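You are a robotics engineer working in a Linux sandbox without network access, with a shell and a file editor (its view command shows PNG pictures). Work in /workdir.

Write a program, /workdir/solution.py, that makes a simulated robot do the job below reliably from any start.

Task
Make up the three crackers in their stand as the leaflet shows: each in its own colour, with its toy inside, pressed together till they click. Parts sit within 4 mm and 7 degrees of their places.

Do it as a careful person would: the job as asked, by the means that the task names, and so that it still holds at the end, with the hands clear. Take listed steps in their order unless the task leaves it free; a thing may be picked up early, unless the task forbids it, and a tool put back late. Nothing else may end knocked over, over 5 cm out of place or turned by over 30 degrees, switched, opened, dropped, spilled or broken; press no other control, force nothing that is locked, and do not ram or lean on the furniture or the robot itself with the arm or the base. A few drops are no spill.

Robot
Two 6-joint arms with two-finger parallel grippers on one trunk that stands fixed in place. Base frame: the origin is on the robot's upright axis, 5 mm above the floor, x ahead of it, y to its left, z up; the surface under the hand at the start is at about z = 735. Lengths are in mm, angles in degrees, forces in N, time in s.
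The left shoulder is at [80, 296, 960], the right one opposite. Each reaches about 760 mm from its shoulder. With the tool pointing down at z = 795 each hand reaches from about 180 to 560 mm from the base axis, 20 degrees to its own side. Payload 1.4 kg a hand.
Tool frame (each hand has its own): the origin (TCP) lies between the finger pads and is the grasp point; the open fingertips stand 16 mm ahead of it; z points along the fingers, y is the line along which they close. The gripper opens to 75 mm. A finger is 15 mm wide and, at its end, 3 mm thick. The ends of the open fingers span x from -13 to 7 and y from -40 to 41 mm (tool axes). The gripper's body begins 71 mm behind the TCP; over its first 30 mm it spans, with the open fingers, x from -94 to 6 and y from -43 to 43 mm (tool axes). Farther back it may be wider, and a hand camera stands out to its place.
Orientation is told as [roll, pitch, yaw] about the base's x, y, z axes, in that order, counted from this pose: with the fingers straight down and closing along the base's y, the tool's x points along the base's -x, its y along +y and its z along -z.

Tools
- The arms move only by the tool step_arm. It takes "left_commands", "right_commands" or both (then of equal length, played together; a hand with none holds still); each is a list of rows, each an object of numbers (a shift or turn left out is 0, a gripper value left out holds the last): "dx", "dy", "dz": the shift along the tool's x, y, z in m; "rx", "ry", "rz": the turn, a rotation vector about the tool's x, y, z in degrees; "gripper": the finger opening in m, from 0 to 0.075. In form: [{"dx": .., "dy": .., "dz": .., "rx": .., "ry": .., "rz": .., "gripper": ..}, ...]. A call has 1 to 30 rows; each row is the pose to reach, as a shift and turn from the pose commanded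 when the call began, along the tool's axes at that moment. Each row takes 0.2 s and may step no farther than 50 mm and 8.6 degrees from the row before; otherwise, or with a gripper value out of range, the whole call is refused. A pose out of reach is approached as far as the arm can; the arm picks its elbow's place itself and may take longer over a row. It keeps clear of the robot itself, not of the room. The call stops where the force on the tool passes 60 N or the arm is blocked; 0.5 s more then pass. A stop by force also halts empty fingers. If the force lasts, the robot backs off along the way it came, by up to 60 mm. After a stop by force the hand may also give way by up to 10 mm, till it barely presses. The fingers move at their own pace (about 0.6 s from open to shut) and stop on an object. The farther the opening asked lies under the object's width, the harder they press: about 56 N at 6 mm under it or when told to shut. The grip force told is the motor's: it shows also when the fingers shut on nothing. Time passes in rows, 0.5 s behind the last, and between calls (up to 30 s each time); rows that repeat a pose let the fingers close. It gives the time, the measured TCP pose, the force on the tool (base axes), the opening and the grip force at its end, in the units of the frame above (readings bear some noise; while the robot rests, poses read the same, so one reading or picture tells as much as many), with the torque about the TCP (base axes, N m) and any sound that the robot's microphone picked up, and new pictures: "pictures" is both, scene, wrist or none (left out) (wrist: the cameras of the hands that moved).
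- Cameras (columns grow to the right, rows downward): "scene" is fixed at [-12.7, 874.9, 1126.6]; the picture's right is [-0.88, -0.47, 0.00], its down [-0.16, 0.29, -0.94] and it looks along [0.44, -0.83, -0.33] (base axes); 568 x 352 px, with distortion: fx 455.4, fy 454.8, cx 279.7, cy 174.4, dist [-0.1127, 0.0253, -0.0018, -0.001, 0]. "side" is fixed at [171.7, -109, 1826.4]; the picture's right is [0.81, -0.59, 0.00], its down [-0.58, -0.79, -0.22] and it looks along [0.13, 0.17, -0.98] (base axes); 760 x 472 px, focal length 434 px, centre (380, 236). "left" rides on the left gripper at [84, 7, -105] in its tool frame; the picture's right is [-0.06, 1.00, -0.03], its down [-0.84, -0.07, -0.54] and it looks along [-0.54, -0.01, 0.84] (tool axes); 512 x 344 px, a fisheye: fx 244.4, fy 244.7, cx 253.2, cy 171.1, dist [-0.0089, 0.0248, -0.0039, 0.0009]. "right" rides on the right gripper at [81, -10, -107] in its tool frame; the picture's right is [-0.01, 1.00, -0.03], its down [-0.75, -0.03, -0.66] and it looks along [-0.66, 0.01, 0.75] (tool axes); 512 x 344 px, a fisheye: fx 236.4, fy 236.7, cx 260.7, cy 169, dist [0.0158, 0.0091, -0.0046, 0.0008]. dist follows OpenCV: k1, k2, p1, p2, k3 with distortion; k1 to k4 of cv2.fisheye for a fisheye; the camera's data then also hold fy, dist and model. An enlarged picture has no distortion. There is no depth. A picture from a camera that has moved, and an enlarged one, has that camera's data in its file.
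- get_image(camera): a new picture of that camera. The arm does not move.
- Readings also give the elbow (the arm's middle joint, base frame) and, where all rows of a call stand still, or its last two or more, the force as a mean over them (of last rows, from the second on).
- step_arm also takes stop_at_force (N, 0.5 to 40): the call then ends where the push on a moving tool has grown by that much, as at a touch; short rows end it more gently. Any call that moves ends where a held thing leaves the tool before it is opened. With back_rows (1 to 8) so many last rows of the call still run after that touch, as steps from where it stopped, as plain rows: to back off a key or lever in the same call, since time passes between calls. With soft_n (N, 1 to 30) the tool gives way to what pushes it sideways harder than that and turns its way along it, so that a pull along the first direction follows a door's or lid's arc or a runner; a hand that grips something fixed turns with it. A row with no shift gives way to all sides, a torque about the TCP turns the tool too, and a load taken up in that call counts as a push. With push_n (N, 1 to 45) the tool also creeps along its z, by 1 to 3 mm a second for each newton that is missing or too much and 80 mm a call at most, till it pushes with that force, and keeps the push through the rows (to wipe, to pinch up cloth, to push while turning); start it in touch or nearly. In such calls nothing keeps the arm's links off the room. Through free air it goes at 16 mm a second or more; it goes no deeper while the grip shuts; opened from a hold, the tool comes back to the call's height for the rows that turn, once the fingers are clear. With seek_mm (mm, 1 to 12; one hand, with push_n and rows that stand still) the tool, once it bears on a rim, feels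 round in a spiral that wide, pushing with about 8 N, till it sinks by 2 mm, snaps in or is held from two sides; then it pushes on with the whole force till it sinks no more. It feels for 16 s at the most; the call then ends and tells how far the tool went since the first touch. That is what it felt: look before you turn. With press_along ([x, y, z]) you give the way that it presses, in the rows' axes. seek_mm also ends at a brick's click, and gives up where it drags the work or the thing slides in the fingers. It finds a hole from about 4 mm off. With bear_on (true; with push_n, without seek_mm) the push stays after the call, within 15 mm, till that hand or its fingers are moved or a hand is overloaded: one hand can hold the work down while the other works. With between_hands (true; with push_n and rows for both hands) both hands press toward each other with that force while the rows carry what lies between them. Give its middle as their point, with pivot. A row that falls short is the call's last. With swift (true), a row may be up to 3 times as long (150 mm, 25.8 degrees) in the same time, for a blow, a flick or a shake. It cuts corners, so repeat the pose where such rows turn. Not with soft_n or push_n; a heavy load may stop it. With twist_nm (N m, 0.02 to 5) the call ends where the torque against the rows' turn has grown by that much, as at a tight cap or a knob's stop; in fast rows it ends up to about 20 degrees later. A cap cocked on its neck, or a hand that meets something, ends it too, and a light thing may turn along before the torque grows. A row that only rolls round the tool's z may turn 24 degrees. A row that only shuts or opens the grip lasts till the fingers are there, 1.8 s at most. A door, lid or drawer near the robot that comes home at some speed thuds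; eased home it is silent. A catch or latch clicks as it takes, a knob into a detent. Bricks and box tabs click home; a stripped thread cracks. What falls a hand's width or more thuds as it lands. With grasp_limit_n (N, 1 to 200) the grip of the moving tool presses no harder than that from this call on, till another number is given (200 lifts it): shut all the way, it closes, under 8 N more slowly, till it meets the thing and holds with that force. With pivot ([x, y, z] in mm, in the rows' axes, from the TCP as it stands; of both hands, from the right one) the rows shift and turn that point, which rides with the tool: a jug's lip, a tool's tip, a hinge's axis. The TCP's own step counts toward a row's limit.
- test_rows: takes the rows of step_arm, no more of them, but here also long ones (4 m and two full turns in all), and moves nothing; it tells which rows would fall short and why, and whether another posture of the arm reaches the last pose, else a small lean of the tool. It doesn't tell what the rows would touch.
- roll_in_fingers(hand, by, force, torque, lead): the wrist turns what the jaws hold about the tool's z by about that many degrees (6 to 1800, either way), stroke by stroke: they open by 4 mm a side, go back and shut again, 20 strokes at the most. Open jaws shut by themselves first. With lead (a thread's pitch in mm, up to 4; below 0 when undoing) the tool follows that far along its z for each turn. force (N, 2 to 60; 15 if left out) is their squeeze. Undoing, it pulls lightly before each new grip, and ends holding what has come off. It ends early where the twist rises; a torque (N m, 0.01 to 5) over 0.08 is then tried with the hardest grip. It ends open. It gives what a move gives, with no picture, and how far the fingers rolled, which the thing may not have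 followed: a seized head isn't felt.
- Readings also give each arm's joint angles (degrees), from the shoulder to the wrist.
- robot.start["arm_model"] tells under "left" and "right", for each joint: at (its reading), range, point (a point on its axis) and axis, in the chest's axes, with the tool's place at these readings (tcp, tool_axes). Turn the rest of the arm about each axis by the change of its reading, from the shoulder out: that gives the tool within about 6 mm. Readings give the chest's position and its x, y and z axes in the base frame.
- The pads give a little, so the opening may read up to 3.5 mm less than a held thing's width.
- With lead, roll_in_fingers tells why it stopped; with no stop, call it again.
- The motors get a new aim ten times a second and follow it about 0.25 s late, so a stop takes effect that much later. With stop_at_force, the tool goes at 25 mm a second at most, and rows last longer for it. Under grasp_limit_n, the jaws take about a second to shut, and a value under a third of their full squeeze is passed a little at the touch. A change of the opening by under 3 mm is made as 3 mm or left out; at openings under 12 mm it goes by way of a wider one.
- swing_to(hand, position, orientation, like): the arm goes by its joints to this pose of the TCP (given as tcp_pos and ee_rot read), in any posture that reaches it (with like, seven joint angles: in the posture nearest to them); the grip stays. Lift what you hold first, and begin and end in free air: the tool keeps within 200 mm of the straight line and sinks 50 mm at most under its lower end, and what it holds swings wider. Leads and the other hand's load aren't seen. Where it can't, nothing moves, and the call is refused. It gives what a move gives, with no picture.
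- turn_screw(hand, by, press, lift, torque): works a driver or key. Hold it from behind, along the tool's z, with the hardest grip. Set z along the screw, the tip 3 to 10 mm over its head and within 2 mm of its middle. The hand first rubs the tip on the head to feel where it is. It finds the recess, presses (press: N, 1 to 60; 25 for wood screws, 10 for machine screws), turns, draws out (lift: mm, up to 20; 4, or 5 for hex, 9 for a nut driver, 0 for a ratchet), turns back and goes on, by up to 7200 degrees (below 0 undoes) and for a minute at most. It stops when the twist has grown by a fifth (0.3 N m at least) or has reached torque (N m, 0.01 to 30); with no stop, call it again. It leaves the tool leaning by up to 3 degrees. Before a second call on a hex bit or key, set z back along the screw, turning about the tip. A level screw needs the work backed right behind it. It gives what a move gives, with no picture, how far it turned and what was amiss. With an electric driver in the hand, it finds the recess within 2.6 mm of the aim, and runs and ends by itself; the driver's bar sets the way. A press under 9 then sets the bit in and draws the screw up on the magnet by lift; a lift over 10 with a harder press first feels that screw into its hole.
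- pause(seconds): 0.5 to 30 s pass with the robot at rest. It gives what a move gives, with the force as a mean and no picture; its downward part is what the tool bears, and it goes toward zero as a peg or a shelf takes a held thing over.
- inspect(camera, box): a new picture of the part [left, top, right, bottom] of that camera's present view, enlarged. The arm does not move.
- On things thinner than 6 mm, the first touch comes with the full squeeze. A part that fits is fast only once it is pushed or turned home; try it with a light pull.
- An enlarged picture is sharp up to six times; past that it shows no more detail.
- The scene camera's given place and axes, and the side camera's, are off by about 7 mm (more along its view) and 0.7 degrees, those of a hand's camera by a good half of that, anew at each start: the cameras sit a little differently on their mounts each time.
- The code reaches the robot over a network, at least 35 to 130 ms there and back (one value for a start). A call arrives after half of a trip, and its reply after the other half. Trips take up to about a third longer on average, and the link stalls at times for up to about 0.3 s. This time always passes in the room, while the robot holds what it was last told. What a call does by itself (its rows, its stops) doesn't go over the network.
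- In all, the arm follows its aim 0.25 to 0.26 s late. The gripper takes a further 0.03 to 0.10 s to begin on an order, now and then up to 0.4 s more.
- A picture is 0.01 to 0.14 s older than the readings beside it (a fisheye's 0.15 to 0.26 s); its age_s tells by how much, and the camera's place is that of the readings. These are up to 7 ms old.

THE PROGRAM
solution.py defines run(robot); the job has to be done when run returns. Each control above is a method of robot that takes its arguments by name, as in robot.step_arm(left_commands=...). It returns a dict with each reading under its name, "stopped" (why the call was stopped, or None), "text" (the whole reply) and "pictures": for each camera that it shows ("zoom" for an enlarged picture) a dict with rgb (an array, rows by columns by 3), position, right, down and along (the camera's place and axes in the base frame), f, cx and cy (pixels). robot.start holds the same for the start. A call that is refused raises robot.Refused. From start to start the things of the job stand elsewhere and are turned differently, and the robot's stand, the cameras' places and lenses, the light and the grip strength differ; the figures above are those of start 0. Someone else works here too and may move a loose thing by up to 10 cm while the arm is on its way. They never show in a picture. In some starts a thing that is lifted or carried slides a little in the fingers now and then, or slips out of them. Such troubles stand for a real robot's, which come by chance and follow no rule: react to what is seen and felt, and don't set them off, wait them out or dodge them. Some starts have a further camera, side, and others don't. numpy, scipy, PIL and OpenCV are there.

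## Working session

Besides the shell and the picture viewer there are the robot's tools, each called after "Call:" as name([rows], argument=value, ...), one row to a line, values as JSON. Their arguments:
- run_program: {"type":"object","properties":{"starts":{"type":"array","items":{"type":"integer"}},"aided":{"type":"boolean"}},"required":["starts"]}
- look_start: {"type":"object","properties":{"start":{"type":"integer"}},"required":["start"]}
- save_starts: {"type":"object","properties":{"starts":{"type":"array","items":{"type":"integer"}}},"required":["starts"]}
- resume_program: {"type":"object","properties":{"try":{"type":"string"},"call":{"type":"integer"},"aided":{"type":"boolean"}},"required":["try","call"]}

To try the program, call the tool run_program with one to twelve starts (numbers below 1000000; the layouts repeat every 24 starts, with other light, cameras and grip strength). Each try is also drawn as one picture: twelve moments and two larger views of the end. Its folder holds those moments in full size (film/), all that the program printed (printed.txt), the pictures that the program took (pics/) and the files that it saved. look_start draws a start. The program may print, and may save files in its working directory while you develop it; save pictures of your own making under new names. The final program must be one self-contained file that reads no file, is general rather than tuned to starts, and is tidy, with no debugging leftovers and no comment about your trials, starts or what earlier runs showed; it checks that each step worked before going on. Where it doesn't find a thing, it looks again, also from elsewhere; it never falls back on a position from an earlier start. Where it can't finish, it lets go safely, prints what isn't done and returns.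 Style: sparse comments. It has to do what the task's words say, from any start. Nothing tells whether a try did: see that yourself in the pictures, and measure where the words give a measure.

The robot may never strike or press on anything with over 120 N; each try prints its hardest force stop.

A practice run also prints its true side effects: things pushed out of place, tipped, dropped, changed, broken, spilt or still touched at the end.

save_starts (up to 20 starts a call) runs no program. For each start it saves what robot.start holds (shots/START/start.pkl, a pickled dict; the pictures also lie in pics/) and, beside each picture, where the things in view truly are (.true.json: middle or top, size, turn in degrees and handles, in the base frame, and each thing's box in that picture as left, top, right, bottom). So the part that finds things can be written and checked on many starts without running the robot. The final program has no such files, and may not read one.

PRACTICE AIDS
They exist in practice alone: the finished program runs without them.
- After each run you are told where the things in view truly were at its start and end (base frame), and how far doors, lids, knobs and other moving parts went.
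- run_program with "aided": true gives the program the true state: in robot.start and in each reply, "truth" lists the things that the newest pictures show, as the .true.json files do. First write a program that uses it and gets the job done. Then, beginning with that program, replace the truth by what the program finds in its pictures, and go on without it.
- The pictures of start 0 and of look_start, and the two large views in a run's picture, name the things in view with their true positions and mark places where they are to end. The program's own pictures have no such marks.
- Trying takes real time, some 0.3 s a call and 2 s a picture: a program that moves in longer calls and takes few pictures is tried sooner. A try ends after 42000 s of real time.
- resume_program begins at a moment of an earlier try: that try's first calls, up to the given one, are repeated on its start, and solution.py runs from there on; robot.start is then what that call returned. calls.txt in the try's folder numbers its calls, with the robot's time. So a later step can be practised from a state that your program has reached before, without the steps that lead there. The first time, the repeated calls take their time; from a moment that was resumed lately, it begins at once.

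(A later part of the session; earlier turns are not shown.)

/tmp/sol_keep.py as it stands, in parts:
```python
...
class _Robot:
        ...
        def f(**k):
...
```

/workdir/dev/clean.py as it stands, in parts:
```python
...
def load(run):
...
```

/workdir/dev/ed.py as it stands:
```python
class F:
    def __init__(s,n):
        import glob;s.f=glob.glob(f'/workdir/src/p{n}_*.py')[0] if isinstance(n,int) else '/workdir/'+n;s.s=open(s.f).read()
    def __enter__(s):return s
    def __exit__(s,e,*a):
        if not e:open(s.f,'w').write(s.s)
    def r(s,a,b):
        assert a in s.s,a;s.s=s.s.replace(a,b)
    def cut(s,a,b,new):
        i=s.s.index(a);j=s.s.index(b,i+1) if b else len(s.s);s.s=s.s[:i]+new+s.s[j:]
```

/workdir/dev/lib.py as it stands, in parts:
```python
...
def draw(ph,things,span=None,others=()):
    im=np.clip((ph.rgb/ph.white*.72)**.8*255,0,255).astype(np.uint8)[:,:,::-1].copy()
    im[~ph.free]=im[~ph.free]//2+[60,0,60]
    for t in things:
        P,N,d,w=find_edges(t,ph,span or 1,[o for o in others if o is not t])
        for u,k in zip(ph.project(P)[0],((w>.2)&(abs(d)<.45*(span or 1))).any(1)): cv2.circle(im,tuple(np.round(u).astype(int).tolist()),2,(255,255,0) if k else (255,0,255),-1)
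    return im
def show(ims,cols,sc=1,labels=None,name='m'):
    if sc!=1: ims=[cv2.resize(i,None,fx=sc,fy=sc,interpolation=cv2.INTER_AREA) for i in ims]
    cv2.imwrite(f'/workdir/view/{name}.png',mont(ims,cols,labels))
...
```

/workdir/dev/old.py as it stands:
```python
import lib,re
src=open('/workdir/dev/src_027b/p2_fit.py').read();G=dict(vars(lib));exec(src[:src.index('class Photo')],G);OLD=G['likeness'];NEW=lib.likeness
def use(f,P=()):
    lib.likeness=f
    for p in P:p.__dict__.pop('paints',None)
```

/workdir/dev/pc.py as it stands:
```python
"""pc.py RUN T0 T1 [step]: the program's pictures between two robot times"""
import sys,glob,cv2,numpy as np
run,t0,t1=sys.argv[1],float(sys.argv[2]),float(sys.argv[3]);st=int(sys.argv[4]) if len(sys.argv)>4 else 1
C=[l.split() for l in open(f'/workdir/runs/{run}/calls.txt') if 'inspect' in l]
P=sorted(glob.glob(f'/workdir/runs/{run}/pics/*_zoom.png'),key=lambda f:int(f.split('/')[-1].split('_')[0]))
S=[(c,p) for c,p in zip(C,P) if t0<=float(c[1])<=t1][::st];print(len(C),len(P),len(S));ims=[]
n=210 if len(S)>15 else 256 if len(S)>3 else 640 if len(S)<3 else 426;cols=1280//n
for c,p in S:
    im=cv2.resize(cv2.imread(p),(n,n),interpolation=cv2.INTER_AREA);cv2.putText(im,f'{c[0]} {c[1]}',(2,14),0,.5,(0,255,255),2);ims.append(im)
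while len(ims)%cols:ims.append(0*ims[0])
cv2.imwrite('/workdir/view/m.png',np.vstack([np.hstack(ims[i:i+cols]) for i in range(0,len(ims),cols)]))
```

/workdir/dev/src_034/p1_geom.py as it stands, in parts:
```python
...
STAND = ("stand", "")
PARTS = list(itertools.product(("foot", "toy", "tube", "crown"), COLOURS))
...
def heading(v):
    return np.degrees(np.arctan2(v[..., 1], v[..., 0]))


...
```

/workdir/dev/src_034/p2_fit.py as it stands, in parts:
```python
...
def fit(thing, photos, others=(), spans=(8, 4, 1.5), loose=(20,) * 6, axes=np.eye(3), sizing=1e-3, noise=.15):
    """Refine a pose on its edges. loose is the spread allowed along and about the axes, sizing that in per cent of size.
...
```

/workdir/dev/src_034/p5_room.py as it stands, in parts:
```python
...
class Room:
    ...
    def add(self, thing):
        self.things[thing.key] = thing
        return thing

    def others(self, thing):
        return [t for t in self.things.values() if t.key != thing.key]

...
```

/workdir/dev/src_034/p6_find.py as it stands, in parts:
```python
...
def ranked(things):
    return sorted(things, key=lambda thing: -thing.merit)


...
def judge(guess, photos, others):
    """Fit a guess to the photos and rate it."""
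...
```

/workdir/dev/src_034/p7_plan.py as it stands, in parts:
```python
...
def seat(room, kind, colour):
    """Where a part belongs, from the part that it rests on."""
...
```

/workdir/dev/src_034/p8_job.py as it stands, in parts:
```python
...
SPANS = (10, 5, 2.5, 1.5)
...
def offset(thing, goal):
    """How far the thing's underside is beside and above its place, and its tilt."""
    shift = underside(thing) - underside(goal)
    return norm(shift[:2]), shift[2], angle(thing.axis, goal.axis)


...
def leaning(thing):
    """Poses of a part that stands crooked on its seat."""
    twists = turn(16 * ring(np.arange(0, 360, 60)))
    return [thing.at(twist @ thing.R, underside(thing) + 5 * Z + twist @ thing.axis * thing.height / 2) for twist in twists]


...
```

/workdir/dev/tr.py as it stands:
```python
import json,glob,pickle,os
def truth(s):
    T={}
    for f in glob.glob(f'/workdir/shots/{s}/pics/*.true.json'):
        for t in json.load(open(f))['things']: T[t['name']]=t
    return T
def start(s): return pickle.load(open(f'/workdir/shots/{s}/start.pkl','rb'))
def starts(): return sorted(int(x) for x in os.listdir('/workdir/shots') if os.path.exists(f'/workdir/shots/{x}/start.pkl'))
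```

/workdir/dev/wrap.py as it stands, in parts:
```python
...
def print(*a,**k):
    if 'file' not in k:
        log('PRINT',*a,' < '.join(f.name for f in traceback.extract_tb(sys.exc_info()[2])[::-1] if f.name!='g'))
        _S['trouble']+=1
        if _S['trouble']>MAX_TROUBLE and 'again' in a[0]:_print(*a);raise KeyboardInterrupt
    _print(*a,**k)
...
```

```bash
cd /workdir && cat src/p6*.py
```

```text
# ---------------------------------------------------------------- finding things

CELL = 5
TABLE = lattice(np.arange(130, 860, CELL), np.arange(-760, 760, CELL), [0]).reshape(-1, 1520 // CELL, 3)
CUBE_TURNS = Rotation.create_group("O").as_matrix()


def best_views(photos, point, count, others=()):
    worth = np.array([photo.lookup(point + 12 * ring(np.arange(0, 360, 90)))[1].mean() * photo.f / norm(point - photo.p)
                      * (1.1 - screened(point[None], photo.p, others, photo.balls)[0]) for photo in photos])
    return [photos[k] for k in np.argsort(-worth)[:count] if worth[k] > 0]


def main_paint(thing):
    special = {"stand": WOOD, "die": DARK, "bell": BRASS, "toadstool": ORANGE}
    return special[str(thing)] if str(thing) in special else COLOURS.index(thing.colour)


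def agreement(thing, places, photos):
    """How well the photos show the thing's paints, and nothing like it round about, were it at each of these places."""
    points, paints, squareness = thing.shape.aspects
    offsets, kinds = points @ thing.R.T * thing.size, paints[:, None] == np.unique(paints)
    hits, total = np.zeros((2, len(places), kinds.shape[1])) + [[[0]], [[1e-9]]]
    halo = 0
    for photo in photos:
        eye = unit(thing.local(photo.p))
        weight = squareness[(Shape.BEARINGS @ eye).argmax()]
        k = np.flatnonzero(weight)
        index, shown = photo.lookup(places[:, None] + offsets[k])
        hits += (photo.paints[index + (paints[k],)] * (shown * weight[k])) @ kinds[k] / 255
        total += (shown * weight[k]) @ kinds[k]
        around = [way * (thing.shape.extent(way) + 4) for way in ring(np.arange(0, 360, 36)) @ align(Z, eye).T]
        index, shown = photo.lookup(places[:, None] + thing.world(around) - thing.p)
        halo += (photo.paints[index + (main_paint(thing),)] * shown).mean(1) / 255 / len(photos)
    return np.exp((np.log(hits / total + .03) * total ** .4).sum(1) / (total ** .4).sum(1)) * (1 - halo) ** 2


def seeds(room, thing, photos, count):
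    """The places where the photos best agree on the thing's main paint."""
    paint = main_paint(thing)
    points = TABLE + Z * (room.bed(thing, TABLE)[..., None] + (18 if thing.kind in ("toy", "stand") else 25))
    hits, total = np.zeros((2,) + TABLE.shape[:2])
    for photo in photos:
        index, shown = photo.lookup(points)
        weight = shown * (300 / norm(points - photo.p)) ** 3
        hits += cv2.blur(photo.paints[..., paint], (7, 7))[index] * weight / 255
        total += weight
    share = hits / (total + .1) * room.nearness(points)
    for normals, offsets in room.leaflets:
        share[(points @ normals.T - offsets).max(-1) < 6] = 0
    for other in room.others(thing):
        near = norm(points - other.p) < other.reach + 10
        share[near] *= other.bulk(points[near]) > 3
    width = thing.radius / CELL
    share, around = (ndimage.gaussian_filter(share, k * width) for k in (.5, 1.5))
    share -= around * (thing.kind in ("toy", "stand"))
    if thing.kind == "stand":
        share = ndimage.gaussian_filter(np.maximum(share, 0), 1.4 * width)
    peaks = (share == ndimage.maximum_filter(share, 7)) & (share > .005)
    return points[peaks][np.argsort(-share[peaks])[:count]]


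def resting_turns(thing, fine):
    """Orientations to try, in groups: upright, lying, and odd ones."""
    if thing.kind == "stand":
        return [spin(Z, np.arange(0, 360, 8))]
    if str(thing) == "die":
        return [np.vstack([spin(Z, np.arange(0, 180, 18)) @ align(up, Z) for up in (Z, X, Y, -Y, -Z)])]
    usual = [spin(X, [0]), spin(Z, np.arange(0, 360, 20)) @ spin(X, thing.lying)]
    if fine:
        odd = [spin(Z, yaw + np.arange(0, 60, 15)) @ spin(X, lean + np.array([-12, 12, -12, 12]))
               for yaw, lean in lattice(range(0, 360, 60), (45, 90, 135))]
        return usual + odd + [spin(X, [180])]
    return usual + [np.vstack([spin(Z, np.arange(0, 360, 45)) @ spin(X, lean) for lean in (45, 130)] + [spin(X, [180])])]


def read_die(die, photos, others=()):
    """The same die, turned so that its pips match the photos."""
    normals = np.vstack([np.eye(3), -np.eye(3)])
    faces = np.array([lattice(*[np.linspace(-7.5, 7.5, 10)] * 2, [die.shape.radius]) @ align(Z, n).T for n in normals])
    shades = np.zeros(faces.shape[:2])
    for photo in photos:
        points = die.world(faces)
        shown = photo.lookup(points)[1] & ~screened(points.reshape(-1, 3), photo.p, others, photo.balls).reshape(6, -1)
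        grey = photo.colours(photo.project(points)[0]).mean(2)
        grey = (grey - (grey * shown).sum(1, keepdims=True) / (shown.sum(1, keepdims=True) + 1e-9)) * shown
        facing = np.maximum(normals @ unit(die.local(photo.p)) - .25, 0) * shown.mean(1)
        shades += unit(grey) * facing[:, None] * photo.f / norm(photo.p - die.p)
    pips = np.exp(-(norm((faces @ CUBE_TURNS[:, None])[..., None, :] - die.shape.pips).min(-1) / 2.3) ** 2)
    return die.at(die.R @ CUBE_TURNS[(unit(pips - pips.mean(2, keepdims=True)) * shades).sum((1, 2)).argmin()], die.p)


def guesses_at(room, thing, seed, views, fine=False):
    """The best resting pose of each group near the seed, the likeliest first."""
    step = 2.2 if str(thing) == "die" else thing.radius / (4 if thing.kind in ("stand", "toy") else 3)
    grid, guesses = lattice(*[np.arange(-4, 5) * step] * 2, [-9, 9] if thing.kind == "stand" else [0]), []
    for k, turns in enumerate(resting_turns(thing, fine)):
        trials = [thing.at(R, seed) for R in turns]
        for trial in trials:
            places, contacts = seed + grid, trial.surface - seed if k > 1 else -trial.stature * Z[None]
            places[:, 2] = (room.bed(thing, places[:, None] + contacts) - contacts[:, 2]).max(1) + grid[:, 2]
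            scores = agreement(trial, places, views)
            trial.p, trial.merit = places[scores.argmax()], scores.max() * room.nearness(seed)
        guesses.append(ranked(trials)[0])
    return ranked(guesses)


def ranked(things):
    return sorted(things, key=lambda thing: -thing.merit)


def candidates(room, thing, photos, count):
    """Likely poses of a thing, each with its merit."""
    others = room.others(thing)
    sites = [guesses_at(room, thing, seed, views, count > 4) for seed in seeds(room, thing, photos, 2 * count + 2)
             if (views := best_views(photos, seed, 5, others))]
    sites = [[guess for guess in site if all(other.bulk(guess.p[None])[0] > 0 for other in others)] for site in sites]
    sites = sorted(filter(None, sites), key=lambda site: -site[0].merit)
    return ranked(judge(guess, photos, others) for site in sites[:count] for guess in site
                  if guess.merit > max(.6 * site[0].merit, .4 * sites[0][0].merit))


def judge(guess, photos, others):
    """Fit a guess to the photos and rate it."""
    views = best_views(photos, guess.p, 5, others)
    if not views:
        return guess.at(guess.R, guess.p)
    stand, noise = guess.kind == "stand", max(.2, .3 * norm(views[0].p - guess.p) / views[0].f)
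    if str(guess) == "die":
        guess = read_die(fit(guess, views, others, (4, 2), noise=noise), views, others)
    spans = (25, 12, 6, 3) if stand else (6, 3) if guess.kind == "toy" else (12, 6, 3)
    thing = fit(guess, views, others, spans, sizing=5 if stand else 1e-3, noise=noise)
    askew = abs(angle(thing.axis, Z) - [0, thing.lying, 180 * (thing.lying == 90)]).min()
    thing.merit = thing.support * agreement(thing, thing.p[None], views)[0] * np.interp(askew, [10, 25], [1, .75])
    return thing


def overlap(a, b):
    return norm(a.p - b.p) < a.reach + b.reach and min(a.bulk(b.surface).min(), b.bulk(a.surface).min(), a.bulk(b.p[None])[0]) < -5


def find(room, keys, photos, count=4):
    """Look for things in wide photos, and add to the room those that show clearly."""
    pool = [t for key in keys for t in candidates(room, Thing(*key, room.size), photos, count)]
    found = []
    for thing in sorted(pool, key=lambda t: -t.merit * t.support * room.nearness(t.p)):
        lift = thing.p[2] - thing.stature - room.floor
        if (thing.merit > .13 and thing.key not in found and (thing.kind == "stand" or -15 < lift < 28)
                and not any(overlap(thing, other) for other in room.others(thing))):
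            found.append(room.add(thing).key)


def find_mat(room, photos):
    """The axes, middle and half size of the grey mat that the stand is on, from its edges against the paler table."""
    middle, axes, best = room.things[STAND].p, [np.arange(-n, n + 1) * CELL for n in (140, 60)], (0, None)
    points, rise, weight = TABLE + Z * room.floor, np.zeros((2,) + TABLE.shape[:2]), .3
    for photo in photos:
        index, shown = photo.lookup(points)
        colours = photo.rgb[index] / photo.white
        worth = ndimage.binary_erosion(shown & (colours.min(2) > .65 * colours.max(2))) * (400 / norm(points - photo.p)) ** 2
        rise, weight = rise + np.clip(np.gradient(np.log(colours[..., 0] + .1)), -.1, .1) * worth, weight + worth
    for R in spin(Z, np.arange(50, 130, .7))[:, :2, :2]:
        cells = (middle[:2] + lattice(*axes) @ R.T - TABLE[0, 0, :2]) / CELL
        along, across = (R.T @ [ndimage.map_coordinates(r / weight, cells.T, order=1) for r in rise]).reshape(2, len(axes[0]), -1)
        sums = along.cumsum(1) + across.cumsum(0)
        for i, j in itertools.product(range(138, 156), range(52, 60)):
            boxes = sums[i:, j:] - sums[:-i, j:] - sums[i:, :-j] + sums[:-i, :-j]
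            if boxes.max() > best[0]:
                (a, b), half = np.unravel_index(boxes.argmax(), boxes.shape), np.array([i, j]) * CELL / 2
                best = boxes.max(), (R, middle[:2] + R @ (half + [axes[0][a], axes[1][b]]), half)
    return best[1]


def find_table(room, photos):
    """The cells of the pale table top."""
    votes = 0
    for photo in photos:
        index, shown = photo.lookup(TABLE + Z * room.floor)
        colours = photo.rgb[index] / photo.white
        votes = votes + shown * ((colours.min(2) > np.maximum(.8 * colours.max(2), .4)) - .7)
    labels = ndimage.label(ndimage.binary_opening((votes > 0) | (room.off_mat(TABLE) < 0), iterations=3))[0]
    cells = np.argwhere(labels == np.bincount(labels[labels > 0]).argmax())[:, ::-1]
    return TABLE[cv2.fillConvexPoly(np.zeros(labels.shape, np.uint8), cv2.convexHull(np.int32(cells)), 1) > 0]


def find_clutter(room, photos):
    """Points above the table that look coloured in nearly every photo and belong to no known thing."""
    points = (find_table(room, photos)[:, None] + Z * (room.floor + np.arange(0, 70, 6)[:, None])).reshape(-1, 3)
    things = list(room.things.values())
    for exact in (False, True):
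        hits, total = np.zeros((2, len(points)))
        for photo in photos:
            index, shown = photo.lookup(points)
            if exact:
                shown[shown] = ~screened(photo.p + 1.5 * (points[shown] - photo.p), photo.p, things)
            hits += shown & (photo.paints[..., :IVORY].max(2) > 150)[index]
            total += shown
        points = points[(hits >= 3) & (hits > .8 * total)]
        for thing in things:
            points = points[thing.bulk(points) > 6]
    return cKDTree(points) if len(points) else None
```

View /workdir/view/b.png

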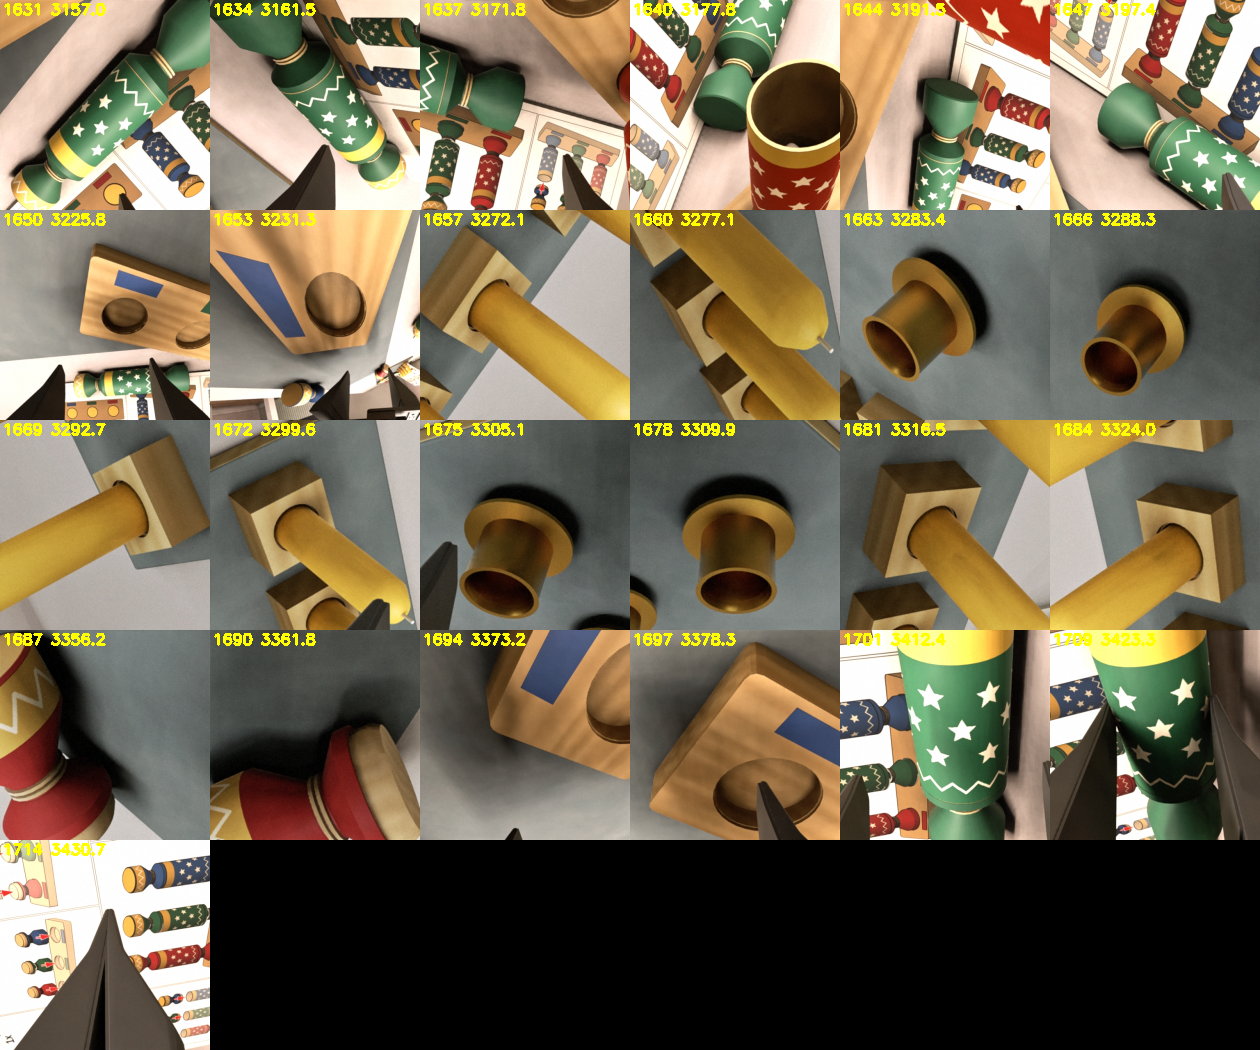

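```bash
cd /workdir/dev && cat > /tmp/t.py <<'E'
from clean import *
room,photos=load('037_start264')
print(room.things[STAND].p,room.size,[a.white for a in room.arms])
for k in PARTS:
    if k[0]!='crown' or k[1]=='green':room.add(seat(room,*k))
W=[p for p in photos if 1490<p.t<1565]
known=room.things[STAND];seen=judge(known,W,room.others(known));print('stand',seen.merit,seen.support,seen.p-known.p,heading(seen.R[:,0])-heading(known.R[:,0]),seen.size)
ims=[]
for key,(t0,t1) in (('tube','red'),(1570,1585)),(('crown','green'),(1585,1595)),(('tube','blue'),(0,0)):
    g=room.things[key];s=judge(g,W,room.others(g));print(key,'wide',s.merit,s.support,s.p-g.p,np.array(offset(s,g)))
    P=[p for p in photos if t0<p.t<t1]
    if P:
        print([p.arm.hand for p in P])
        for t in [g,*leaning(g)]:
            s=judge(t,P,room.others(g));print('   close',round(s.merit,2),round(s.support,2),s.p-g.p,np.array(offset(s,g)))
        s=judge(g,P,room.others(g));ims+=[cv2.resize(draw(p,[s],others=room.others(g)),(500,500)) for p in P]
show(ims,2)
E
PYTHONPATH=.:$PYTHONPATH python /tmp/t.py; cp ../view/m.png ../view/a.png; python pc.py 037_start264 1593 1720; sed -n 958,975p ../runs/037_start264/calls.txt
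```

```text
[541.6  174.11 755.75] 1.0665277646546978 [array([281.42, 249.24, 227.34], dtype=float32), array([205.84, 200.24, 196.92], dtype=float32)]
stand 0.35346641490959935 0.7706070287539936 [-0.47 -1.58  1.13] -0.11385184895232214 1.0772476546701915
('tube', 'red') wide 0.28573299176877165 0.5 [-1.69  0.15  0.84] [2.4  0.85 0.88]
['left', 'left']
   close 0.4 0.68 [ 0.75 -1.96  0.74] [2.11 0.74 0.08]
   close 0.09 0.28 [  5.55 -14.12   0.28] [ 0.1   2.92 19.63]
   close 0.38 0.66 [ 0.71 -1.89  0.75] [1.99 0.75 0.11]
   close 0.26 0.45 [ 3.46 -1.86 -0.2 ] [ 1.97 -0.12  3.36]
   close 0.09 0.31 [ 0.97 -2.38 -0.28] [16.67  1.97 18.13]
   close 0.39 0.67 [ 0.68 -1.87  0.68] [1.9  0.68 0.2 ]
   close 0.1 0.31 [-10.37  -5.91  12.28] [ 4.64 14.97 19.83]
('crown', 'green') wide 0.20002264819413287 0.4459901800327332 [ 0.84 -0.55  2.22] [0.48 2.24 1.92]
['left', 'left']
   close 0.16 0.44 [ 3.29 -2.35  1.2 ] [4.64 1.22 1.56]
   close 0.18 0.43 [ 2.84 -0.34  0.74] [1.92 0.76 2.01]
   close 0.17 0.47 [ 3.35 -2.33  1.23] [4.67 1.25 1.7 ]
   close 0.18 0.44 [ 2.92 -0.42  0.64] [1.97 0.66 1.8 ]
   close 0.11 0.3 [ 3.16 -0.68 -0.35] [ 6.34 -0.16  5.99]
   close 0.16 0.44 [ 3.54 -2.21  0.99] [4.45 1.   1.48]
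   close 0.06 0.24 [-2.56 -3.65  2.43] [ 7.48  3.81 16.05]
('tube', 'blue') wide 0.2588508430138799 0.520259319286872 [-0.97 -1.81  0.54] [2.67 0.54 0.79]
493 493 16
958 1592.0 s step_arm
959 1592.8 s step_arm
960 1592.9 s inspect
961 1599.5 s step_arm
962 1600.3 s step_arm
963 1600.4 s inspect
964 1605.2 s step_arm
965 1606.0 s step_arm
966 1606.2 s inspect
967 1610.3 s step_arm
968 1611.1 s step_arm
969 1611.3 s inspect
970 1614.3 s step_arm
971 1615.2 s step_arm
972 1615.3 s inspect
973 1619.2 s step_arm
974 1620.1 s step_arm
975 1620.2 s inspect
```

View /workdir/view/a.png

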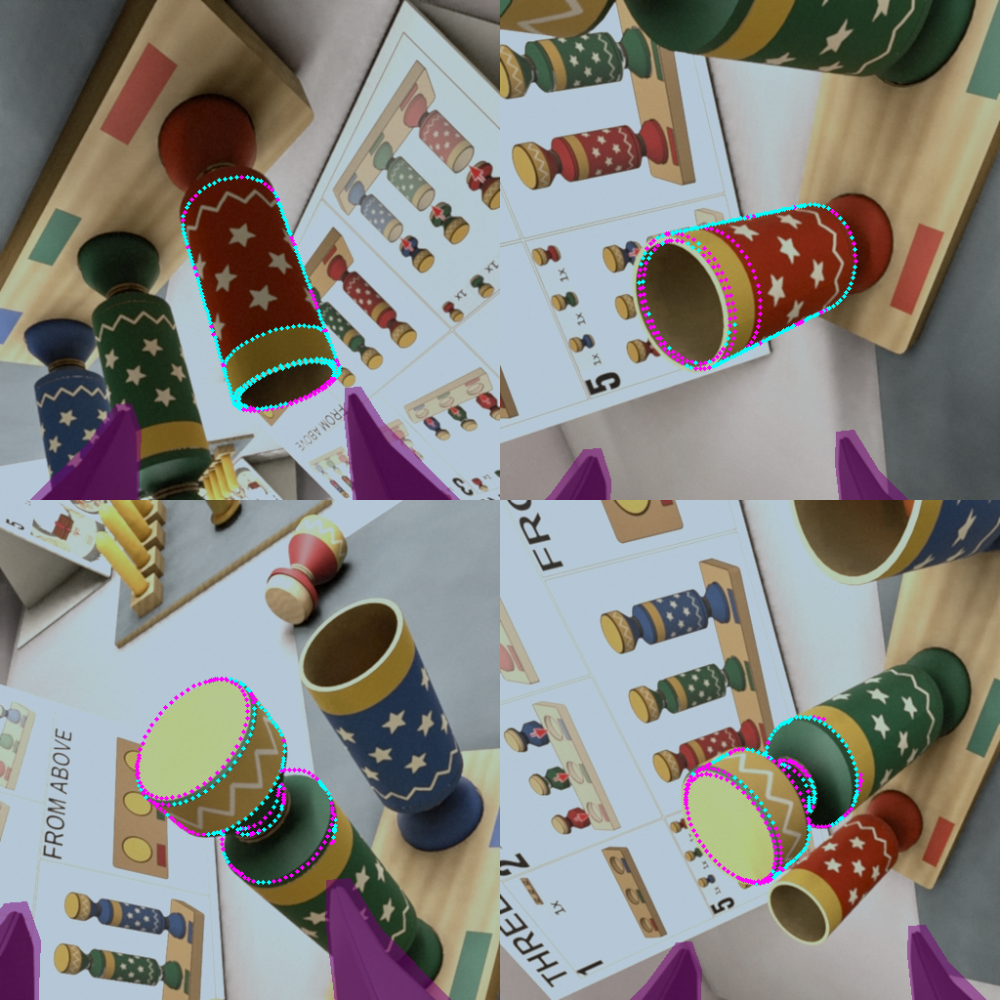

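```bash
cd /workdir/dev && python pc.py 037_start264 1593 1625; cp ../view/m.png ../view/a.png; python pc.py 037_start264 2700 3010; cp ../view/m.png ../view/b.png
```

```text
493 493 5
493 493 40
```

View /workdir/view/a.png

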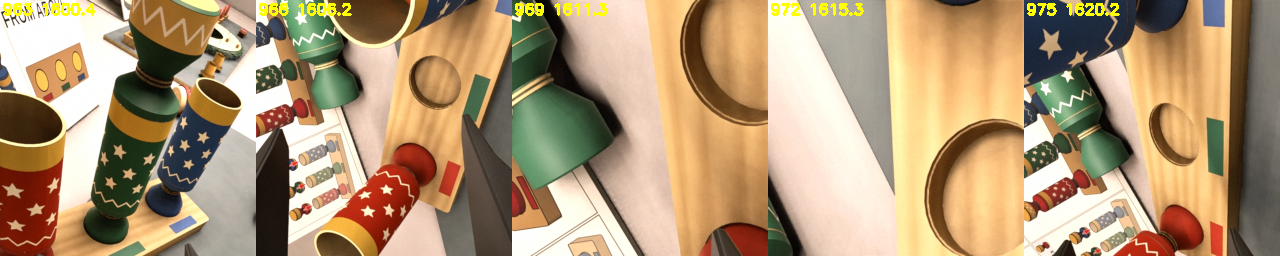

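View /workdir/view/b.png

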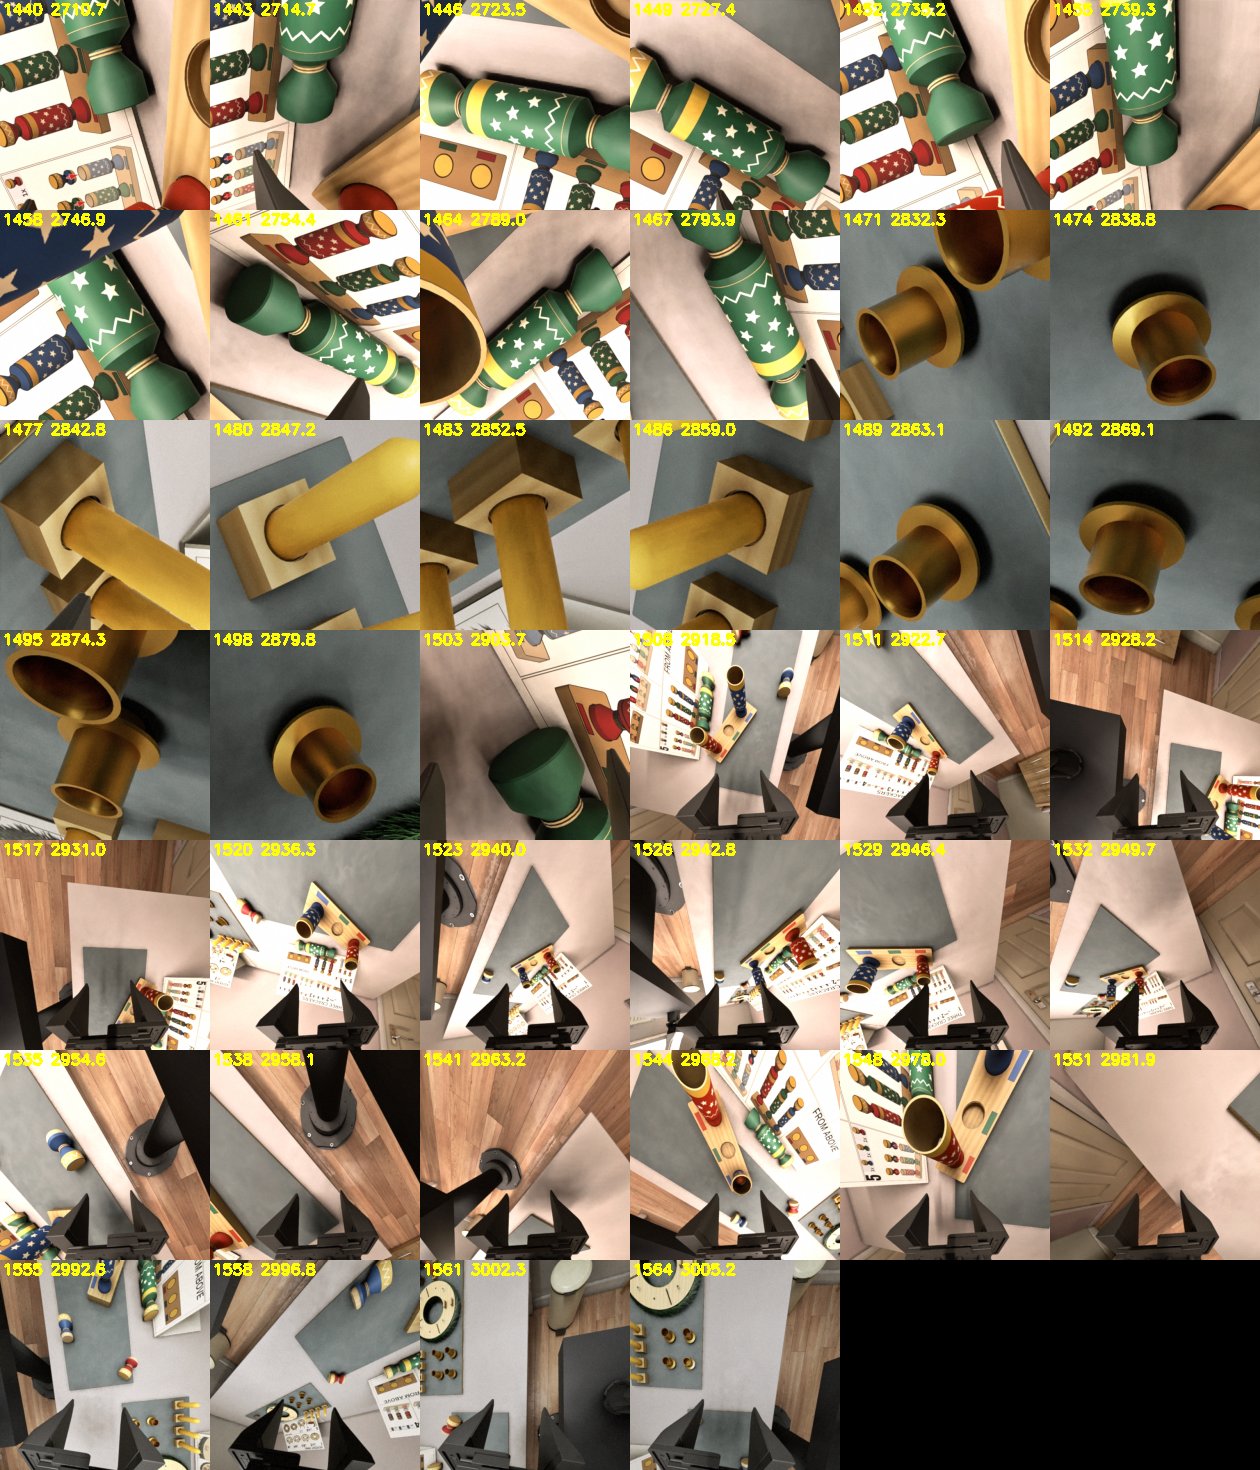

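```bash
cd /workdir/dev && python pc.py 037_start264 3055 3125
```

```text
493 493 8
```

View /workdir/view/m.png

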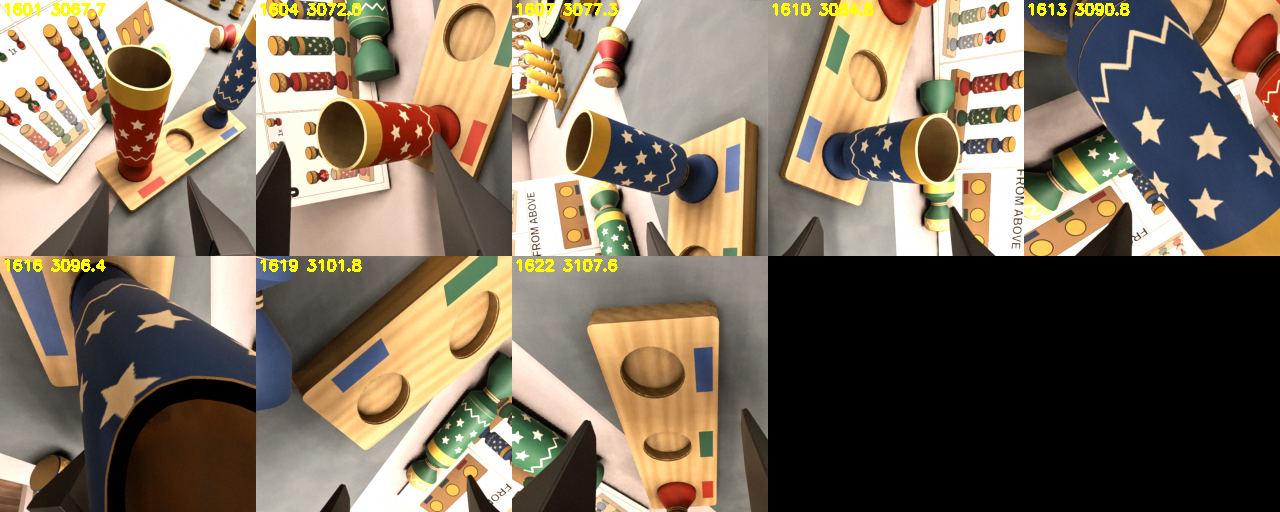

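```bash
cd /workdir/dev && grep -n "white" ../src/p*.py | cut -c1-170; cat > /tmp/t.py <<'E'
from clean import *
room,photos=load('037_start264')
for k in PARTS:room.add(seat(room,*k))
def test(key,t0,t1,present):
    g=room.things[key];P=[p for p in photos if t0<p.t<t1];O=[o for o in room.others(g) if o.kind!='crown' and not(o.colour==g.colour and PARTS.index(o.key)>PARTS.index(key))]
    s=ranked(judge(t,P,O) for t in [g,*leaning(g)])[0]
    print(key,present,t0,'merit %.2f support %.2f'%(s.merit,s.support),np.array(offset(s,g)),'single',np.array([fit(s,[p],O,SPANS[1:],(3,3,3,1,1,1)).support for p in P]),'from goal',np.array([fit(g,[p],O,SPANS,(4,4,3.5,2,2,2)).support for p in P]))
test(('tube','red'),1570,1585,1);test(('crown','green'),1585,1595,1);test(('tube','red'),3060,3073,1);test(('tube','blue'),3075,3086,1)
test(('crown','red'),1570,1585,0);test(('crown','blue'),1585,1595,0);test(('crown','red'),3060,3073,0);test(('crown','blue'),3075,3086,0)
test(('tube','green'),3060,3073,0);test(('tube','green'),3075,3086,0);test(('foot','blue'),3100,3110,0);test(('foot','green'),3100,3110,0);test(('foot','green'),1618,1630,0)
E
PYTHONPATH=.:$PYTHONPATH python /tmp/t.py; cat bench.py b1.py
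```

```text
../src/p2_fit.py:15:    """How well white-balanced colours match each paint, 0 to 1."""
../src/p2_fit.py:35:        self.white = np.full(3, 180, np.float32)
../src/p2_fit.py:42:        smooth = cv2.GaussianBlur(cv2.resize(self.rgb / self.white, None, None, scale, scale, cv2.INTER_AREA), (0, 0), .7)
../src/p2_fit.py:71:                         borderMode=cv2.BORDER_REPLICATE) / self.white
../src/p2_fit.py:160:def find_white(photos):
../src/p2_fit.py:161:    """One camera's colour for white, from the pale parts of the table."""
../src/p2_fit.py:167:    white = sound[sound.mean(1) >= np.percentile(sound.mean(1), 65)].mean(0)
../src/p2_fit.py:168:    return np.float32(white / white.mean() * np.percentile(pale.mean(1), 85))
../src/p3_arm.py:44:        self.white = np.full(3, 180, np.float32)
../src/p3_arm.py:206:        """Give a photo its pose and white, and mask the hand in it."""
../src/p3_arm.py:207:        photo.white, (photo.R, photo.p) = self.white, self.bracket()
../src/p4_calib.py:124:        arm.errors, arm.white = error, find_white([photo for photo in photos if photo.arm is arm])
../src/p6_find.py:161:        colours = photo.rgb[index] / photo.white
../src/p6_find.py:181:        colours = photo.rgb[index] / photo.white
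('tube', 'red') 1 1570 merit 0.40 support 0.68 [2.11 0.74 0.08] single [0.76 0.85] from goal [0.76 0.86]
('crown', 'green') 1 1585 merit 0.18 support 0.44 [1.97 0.66 1.8 ] single [0.6  0.48] from goal [0.61 0.53]
('tube', 'red') 1 3060 merit 0.37 support 0.65 [3.38 2.45 0.59] single [0.72 0.87] from goal [0.72 0.88]
('tube', 'blue') 1 3075 merit 0.22 support 0.46 [ 0.72 -1.86  1.07] single [0.64 0.36] from goal [0.68 0.42]
('crown', 'red') 0 1570 merit 0.02 support 0.18 [ 6.1  10.28 11.86] single [0.17 0.15] from goal [0.14 0.08]
('crown', 'blue') 0 1585 merit 0.02 support 0.17 [3.96 6.14 4.72] single [0.13 0.14] from goal [0.13 0.05]
('crown', 'red') 0 3060 merit 0.03 support 0.22 [ 5.6  11.2  19.61] single [0.21 0.19] from goal [0.08 0.12]
('crown', 'blue') 0 3075 merit 0.01 support 0.11 [ 4.12  6.28 23.15] single [0.1  0.08] from goal [0.07 0.06]
('tube', 'green') 0 3060 merit 0.02 support 0.18 [ 9.08  6.94 18.16] single [0.21 0.08] from goal [0.07 0.1 ]
('tube', 'green') 0 3075 merit 0.02 support 0.13 [23.94  8.98 26.57] single [0.14 0.07] from goal [0.14 0.06]
('foot', 'blue') 0 3100 merit 0.02 support 0.15 [1.44 1.7  9.98] single [0.11 0.15] from goal [0.06 0.16]
('foot', 'green') 0 3100 merit 0.03 support 0.19 [4.23 2.95 6.38] single [0.16 0.  ] from goal [0.11 0.02]
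('foot', 'green') 0 1618 merit 0.01 support 0.10 [ 6.62 -4.12  8.34] single [0.11 0.06] from goal [0.04 0.01]
"""first-survey photo sets with the things' poses, cached in /tmp/b_RUN.pkl"""
from clean import *
import re
def runs():
    return sorted(r for r in os.listdir('/workdir/runs') if r[:3] in('020','024','026','027') or r[:3]>'028' and os.path.exists(f'/workdir/runs/{r}/state02.pkl'))
def get(run):
    f=f'/tmp/b_{run}.pkl'
    if os.path.exists(f):return pickle.load(open(f,'rb'))
    if os.path.exists(f'/workdir/runs/{run}/state02.pkl'):
        job,P=state(run,1);room=job.room;T=state(run,2)[0].room.things
    else:
        room,P=load(run);P=P[:18];tt=tr.truth(int(run.split('start')[1]));T={STAND:room.things[STAND]};d=room.things[STAND].p-tt['cracker stand']['centre']
        for k in PARTS:
            c=[judge(t.at(t.R,t.p+d),P,[]) for t in tthings(tt,*k)]
            if c:T[k]=ranked(c)[0]
    for p in P:p.__dict__.pop('paints',None);p.__dict__.pop('arm',None)
    pickle.dump((room,P,T),open(f,'wb'));return room,P,T
if __name__=='__main__':
    for r in runs()[int(sys.argv[1])::2]:
        try:print(r,len(get(r)[2]),end='; ',flush=True)
        except Exception as e:print(r,repr(e)[:50],end='; ')
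from bench import *
from old import *
out=[]
for r in runs()[int(sys.argv[1])::2]:
    if not os.path.exists(f'/tmp/b_{r}.pkl'):continue
    room,P,T=get(r);res=[]
    for f in OLD,NEW:
        use(f,P);res.append([judge(t,P,[o for o in T.values() if o is not t]) for t in T.values()])
    out+=[(r,str(a),a.kind,a.support,b.support,a.merit,b.merit,norm(a.p-b.p),b.size-a.size) for a,b in zip(*res)]
pickle.dump(out,open(f'/tmp/b1_{sys.argv[1]}.pkl','wb'))
```

```bash
cd /workdir/dev && ls /tmp/b_*.pkl | wc -l; cat old.py; cat > /tmp/e.py <<'E'
from ed import F
with F(2) as f:
    f.r('''    @functools.cached_property
    def paints(self):''','''    def balanced(self, rgb):
        """Colours as shares of white. An overexposed channel is taken to be as bright as the brightest."""
        shares = rgb / self.white
        return shares + (shares.max(-1, keepdims=True) - shares) * np.clip((rgb - np.float32(244)) / 8, 0, 1)

    @functools.cached_property
    def paints(self):''')
    f.r('cv2.resize(self.rgb / self.white, None','cv2.resize(self.balanced(self.rgb), None')
    f.r('''        return cv2.remap(self.rgb.astype(np.float32), pixels.astype(np.float32), None, cv2.INTER_LINEAR,
                         borderMode=cv2.BORDER_REPLICATE) / self.white''','''        return self.balanced(cv2.remap(np.float32(self.rgb), np.float32(pixels), None, cv2.INTER_LINEAR, borderMode=cv2.BORDER_REPLICATE))''')
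E
PYTHONPATH=.:$PYTHONPATH python /tmp/e.py; cat >> /tmp/t.py <<'E'
ims=[]
for key,t0,t1 in (('tube','blue'),3075,3086),(('crown','green'),1585,1595):
    g=room.things[key]
    for p in photos:
        if t0<p.t<t1:print(p.arm.hand,p.q);ims.append(cv2.resize(draw(p,[fit(g,[p],[],SPANS,(4,4,3.5,2,2,2))]),(500,500)))
show(ims,2)
E
PYTHONPATH=.:$PYTHONPATH python /tmp/t.py
```

```text
45
import lib,re
src=open('/workdir/dev/src_027b/p2_fit.py').read();G=dict(vars(lib));exec(src[:src.index('class Photo')],G);OLD=G['likeness'];NEW=lib.likeness
def use(f,P=()):
    lib.likeness=f
    for p in P:p.__dict__.pop('paints',None)
('tube', 'red') 1 1570 merit 0.40 support 0.67 [2.34 4.45 0.31] single [0.77 0.88] from goal [0.77 0.88]
('crown', 'green') 1 1585 merit 0.29 support 0.50 [1.97 0.46 2.09] single [0.72 0.57] from goal [0.82 0.71]
('tube', 'red') 1 3060 merit 0.39 support 0.67 [3.28 2.5  0.5 ] single [0.79 0.88] from goal [0.79 0.86]
('tube', 'blue') 1 3075 merit 0.34 support 0.52 [0.2  1.36 1.38] single [0.73 0.75] from goal [0.76 0.75]
('crown', 'red') 0 1570 merit 0.02 support 0.16 [12.03 -0.03 11.39] single [0.11 0.17] from goal [0.13 0.08]
('crown', 'blue') 0 1585 merit 0.02 support 0.23 [ 4.4   9.86 10.34] single [0.21 0.12] from goal [0.09 0.04]
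('crown', 'red') 0 3060 merit 0.03 support 0.26 [ 2.55  7.14 12.51] single [0.24 0.22] from goal [0.14 0.12]
('crown', 'blue') 0 3075 merit 0.02 support 0.16 [ 2.49 10.91 13.62] single [0.1  0.14] from goal [0.15 0.06]
('tube', 'green') 0 3060 merit 0.03 support 0.33 [29.93  8.92 18.17] single [0.46 0.09] from goal [0.06 0.1 ]
('tube', 'green') 0 3075 merit 0.02 support 0.13 [ 8.55  5.86 27.87] single [0.35 0.07] from goal [0.18 0.05]
('foot', 'blue') 0 3100 merit 0.02 support 0.15 [1.83 1.91 8.72] single [0.11 0.14] from goal [0.05 0.16]
('foot', 'green') 0 3100 merit 0.02 support 0.20 [ 5.59  3.47 15.6 ] single [0.21 0.  ] from goal [0.11 0.02]
('foot', 'green') 0 1618 merit 0.01 support 0.10 [24.49  3.05 31.4 ] single [0.24 0.04] from goal [0.04 0.01]
left [  7.9   33.27 104.64  11.81  64.98 -55.2 ]
left [-53.18  43.61  69.27  56.92 -47.66  30.86]
left [ 15.13  55.14  54.87  73.53  66.58 -48.75]
left [-11.89   6.78  99.4   36.61 -11.01 -89.31]
```

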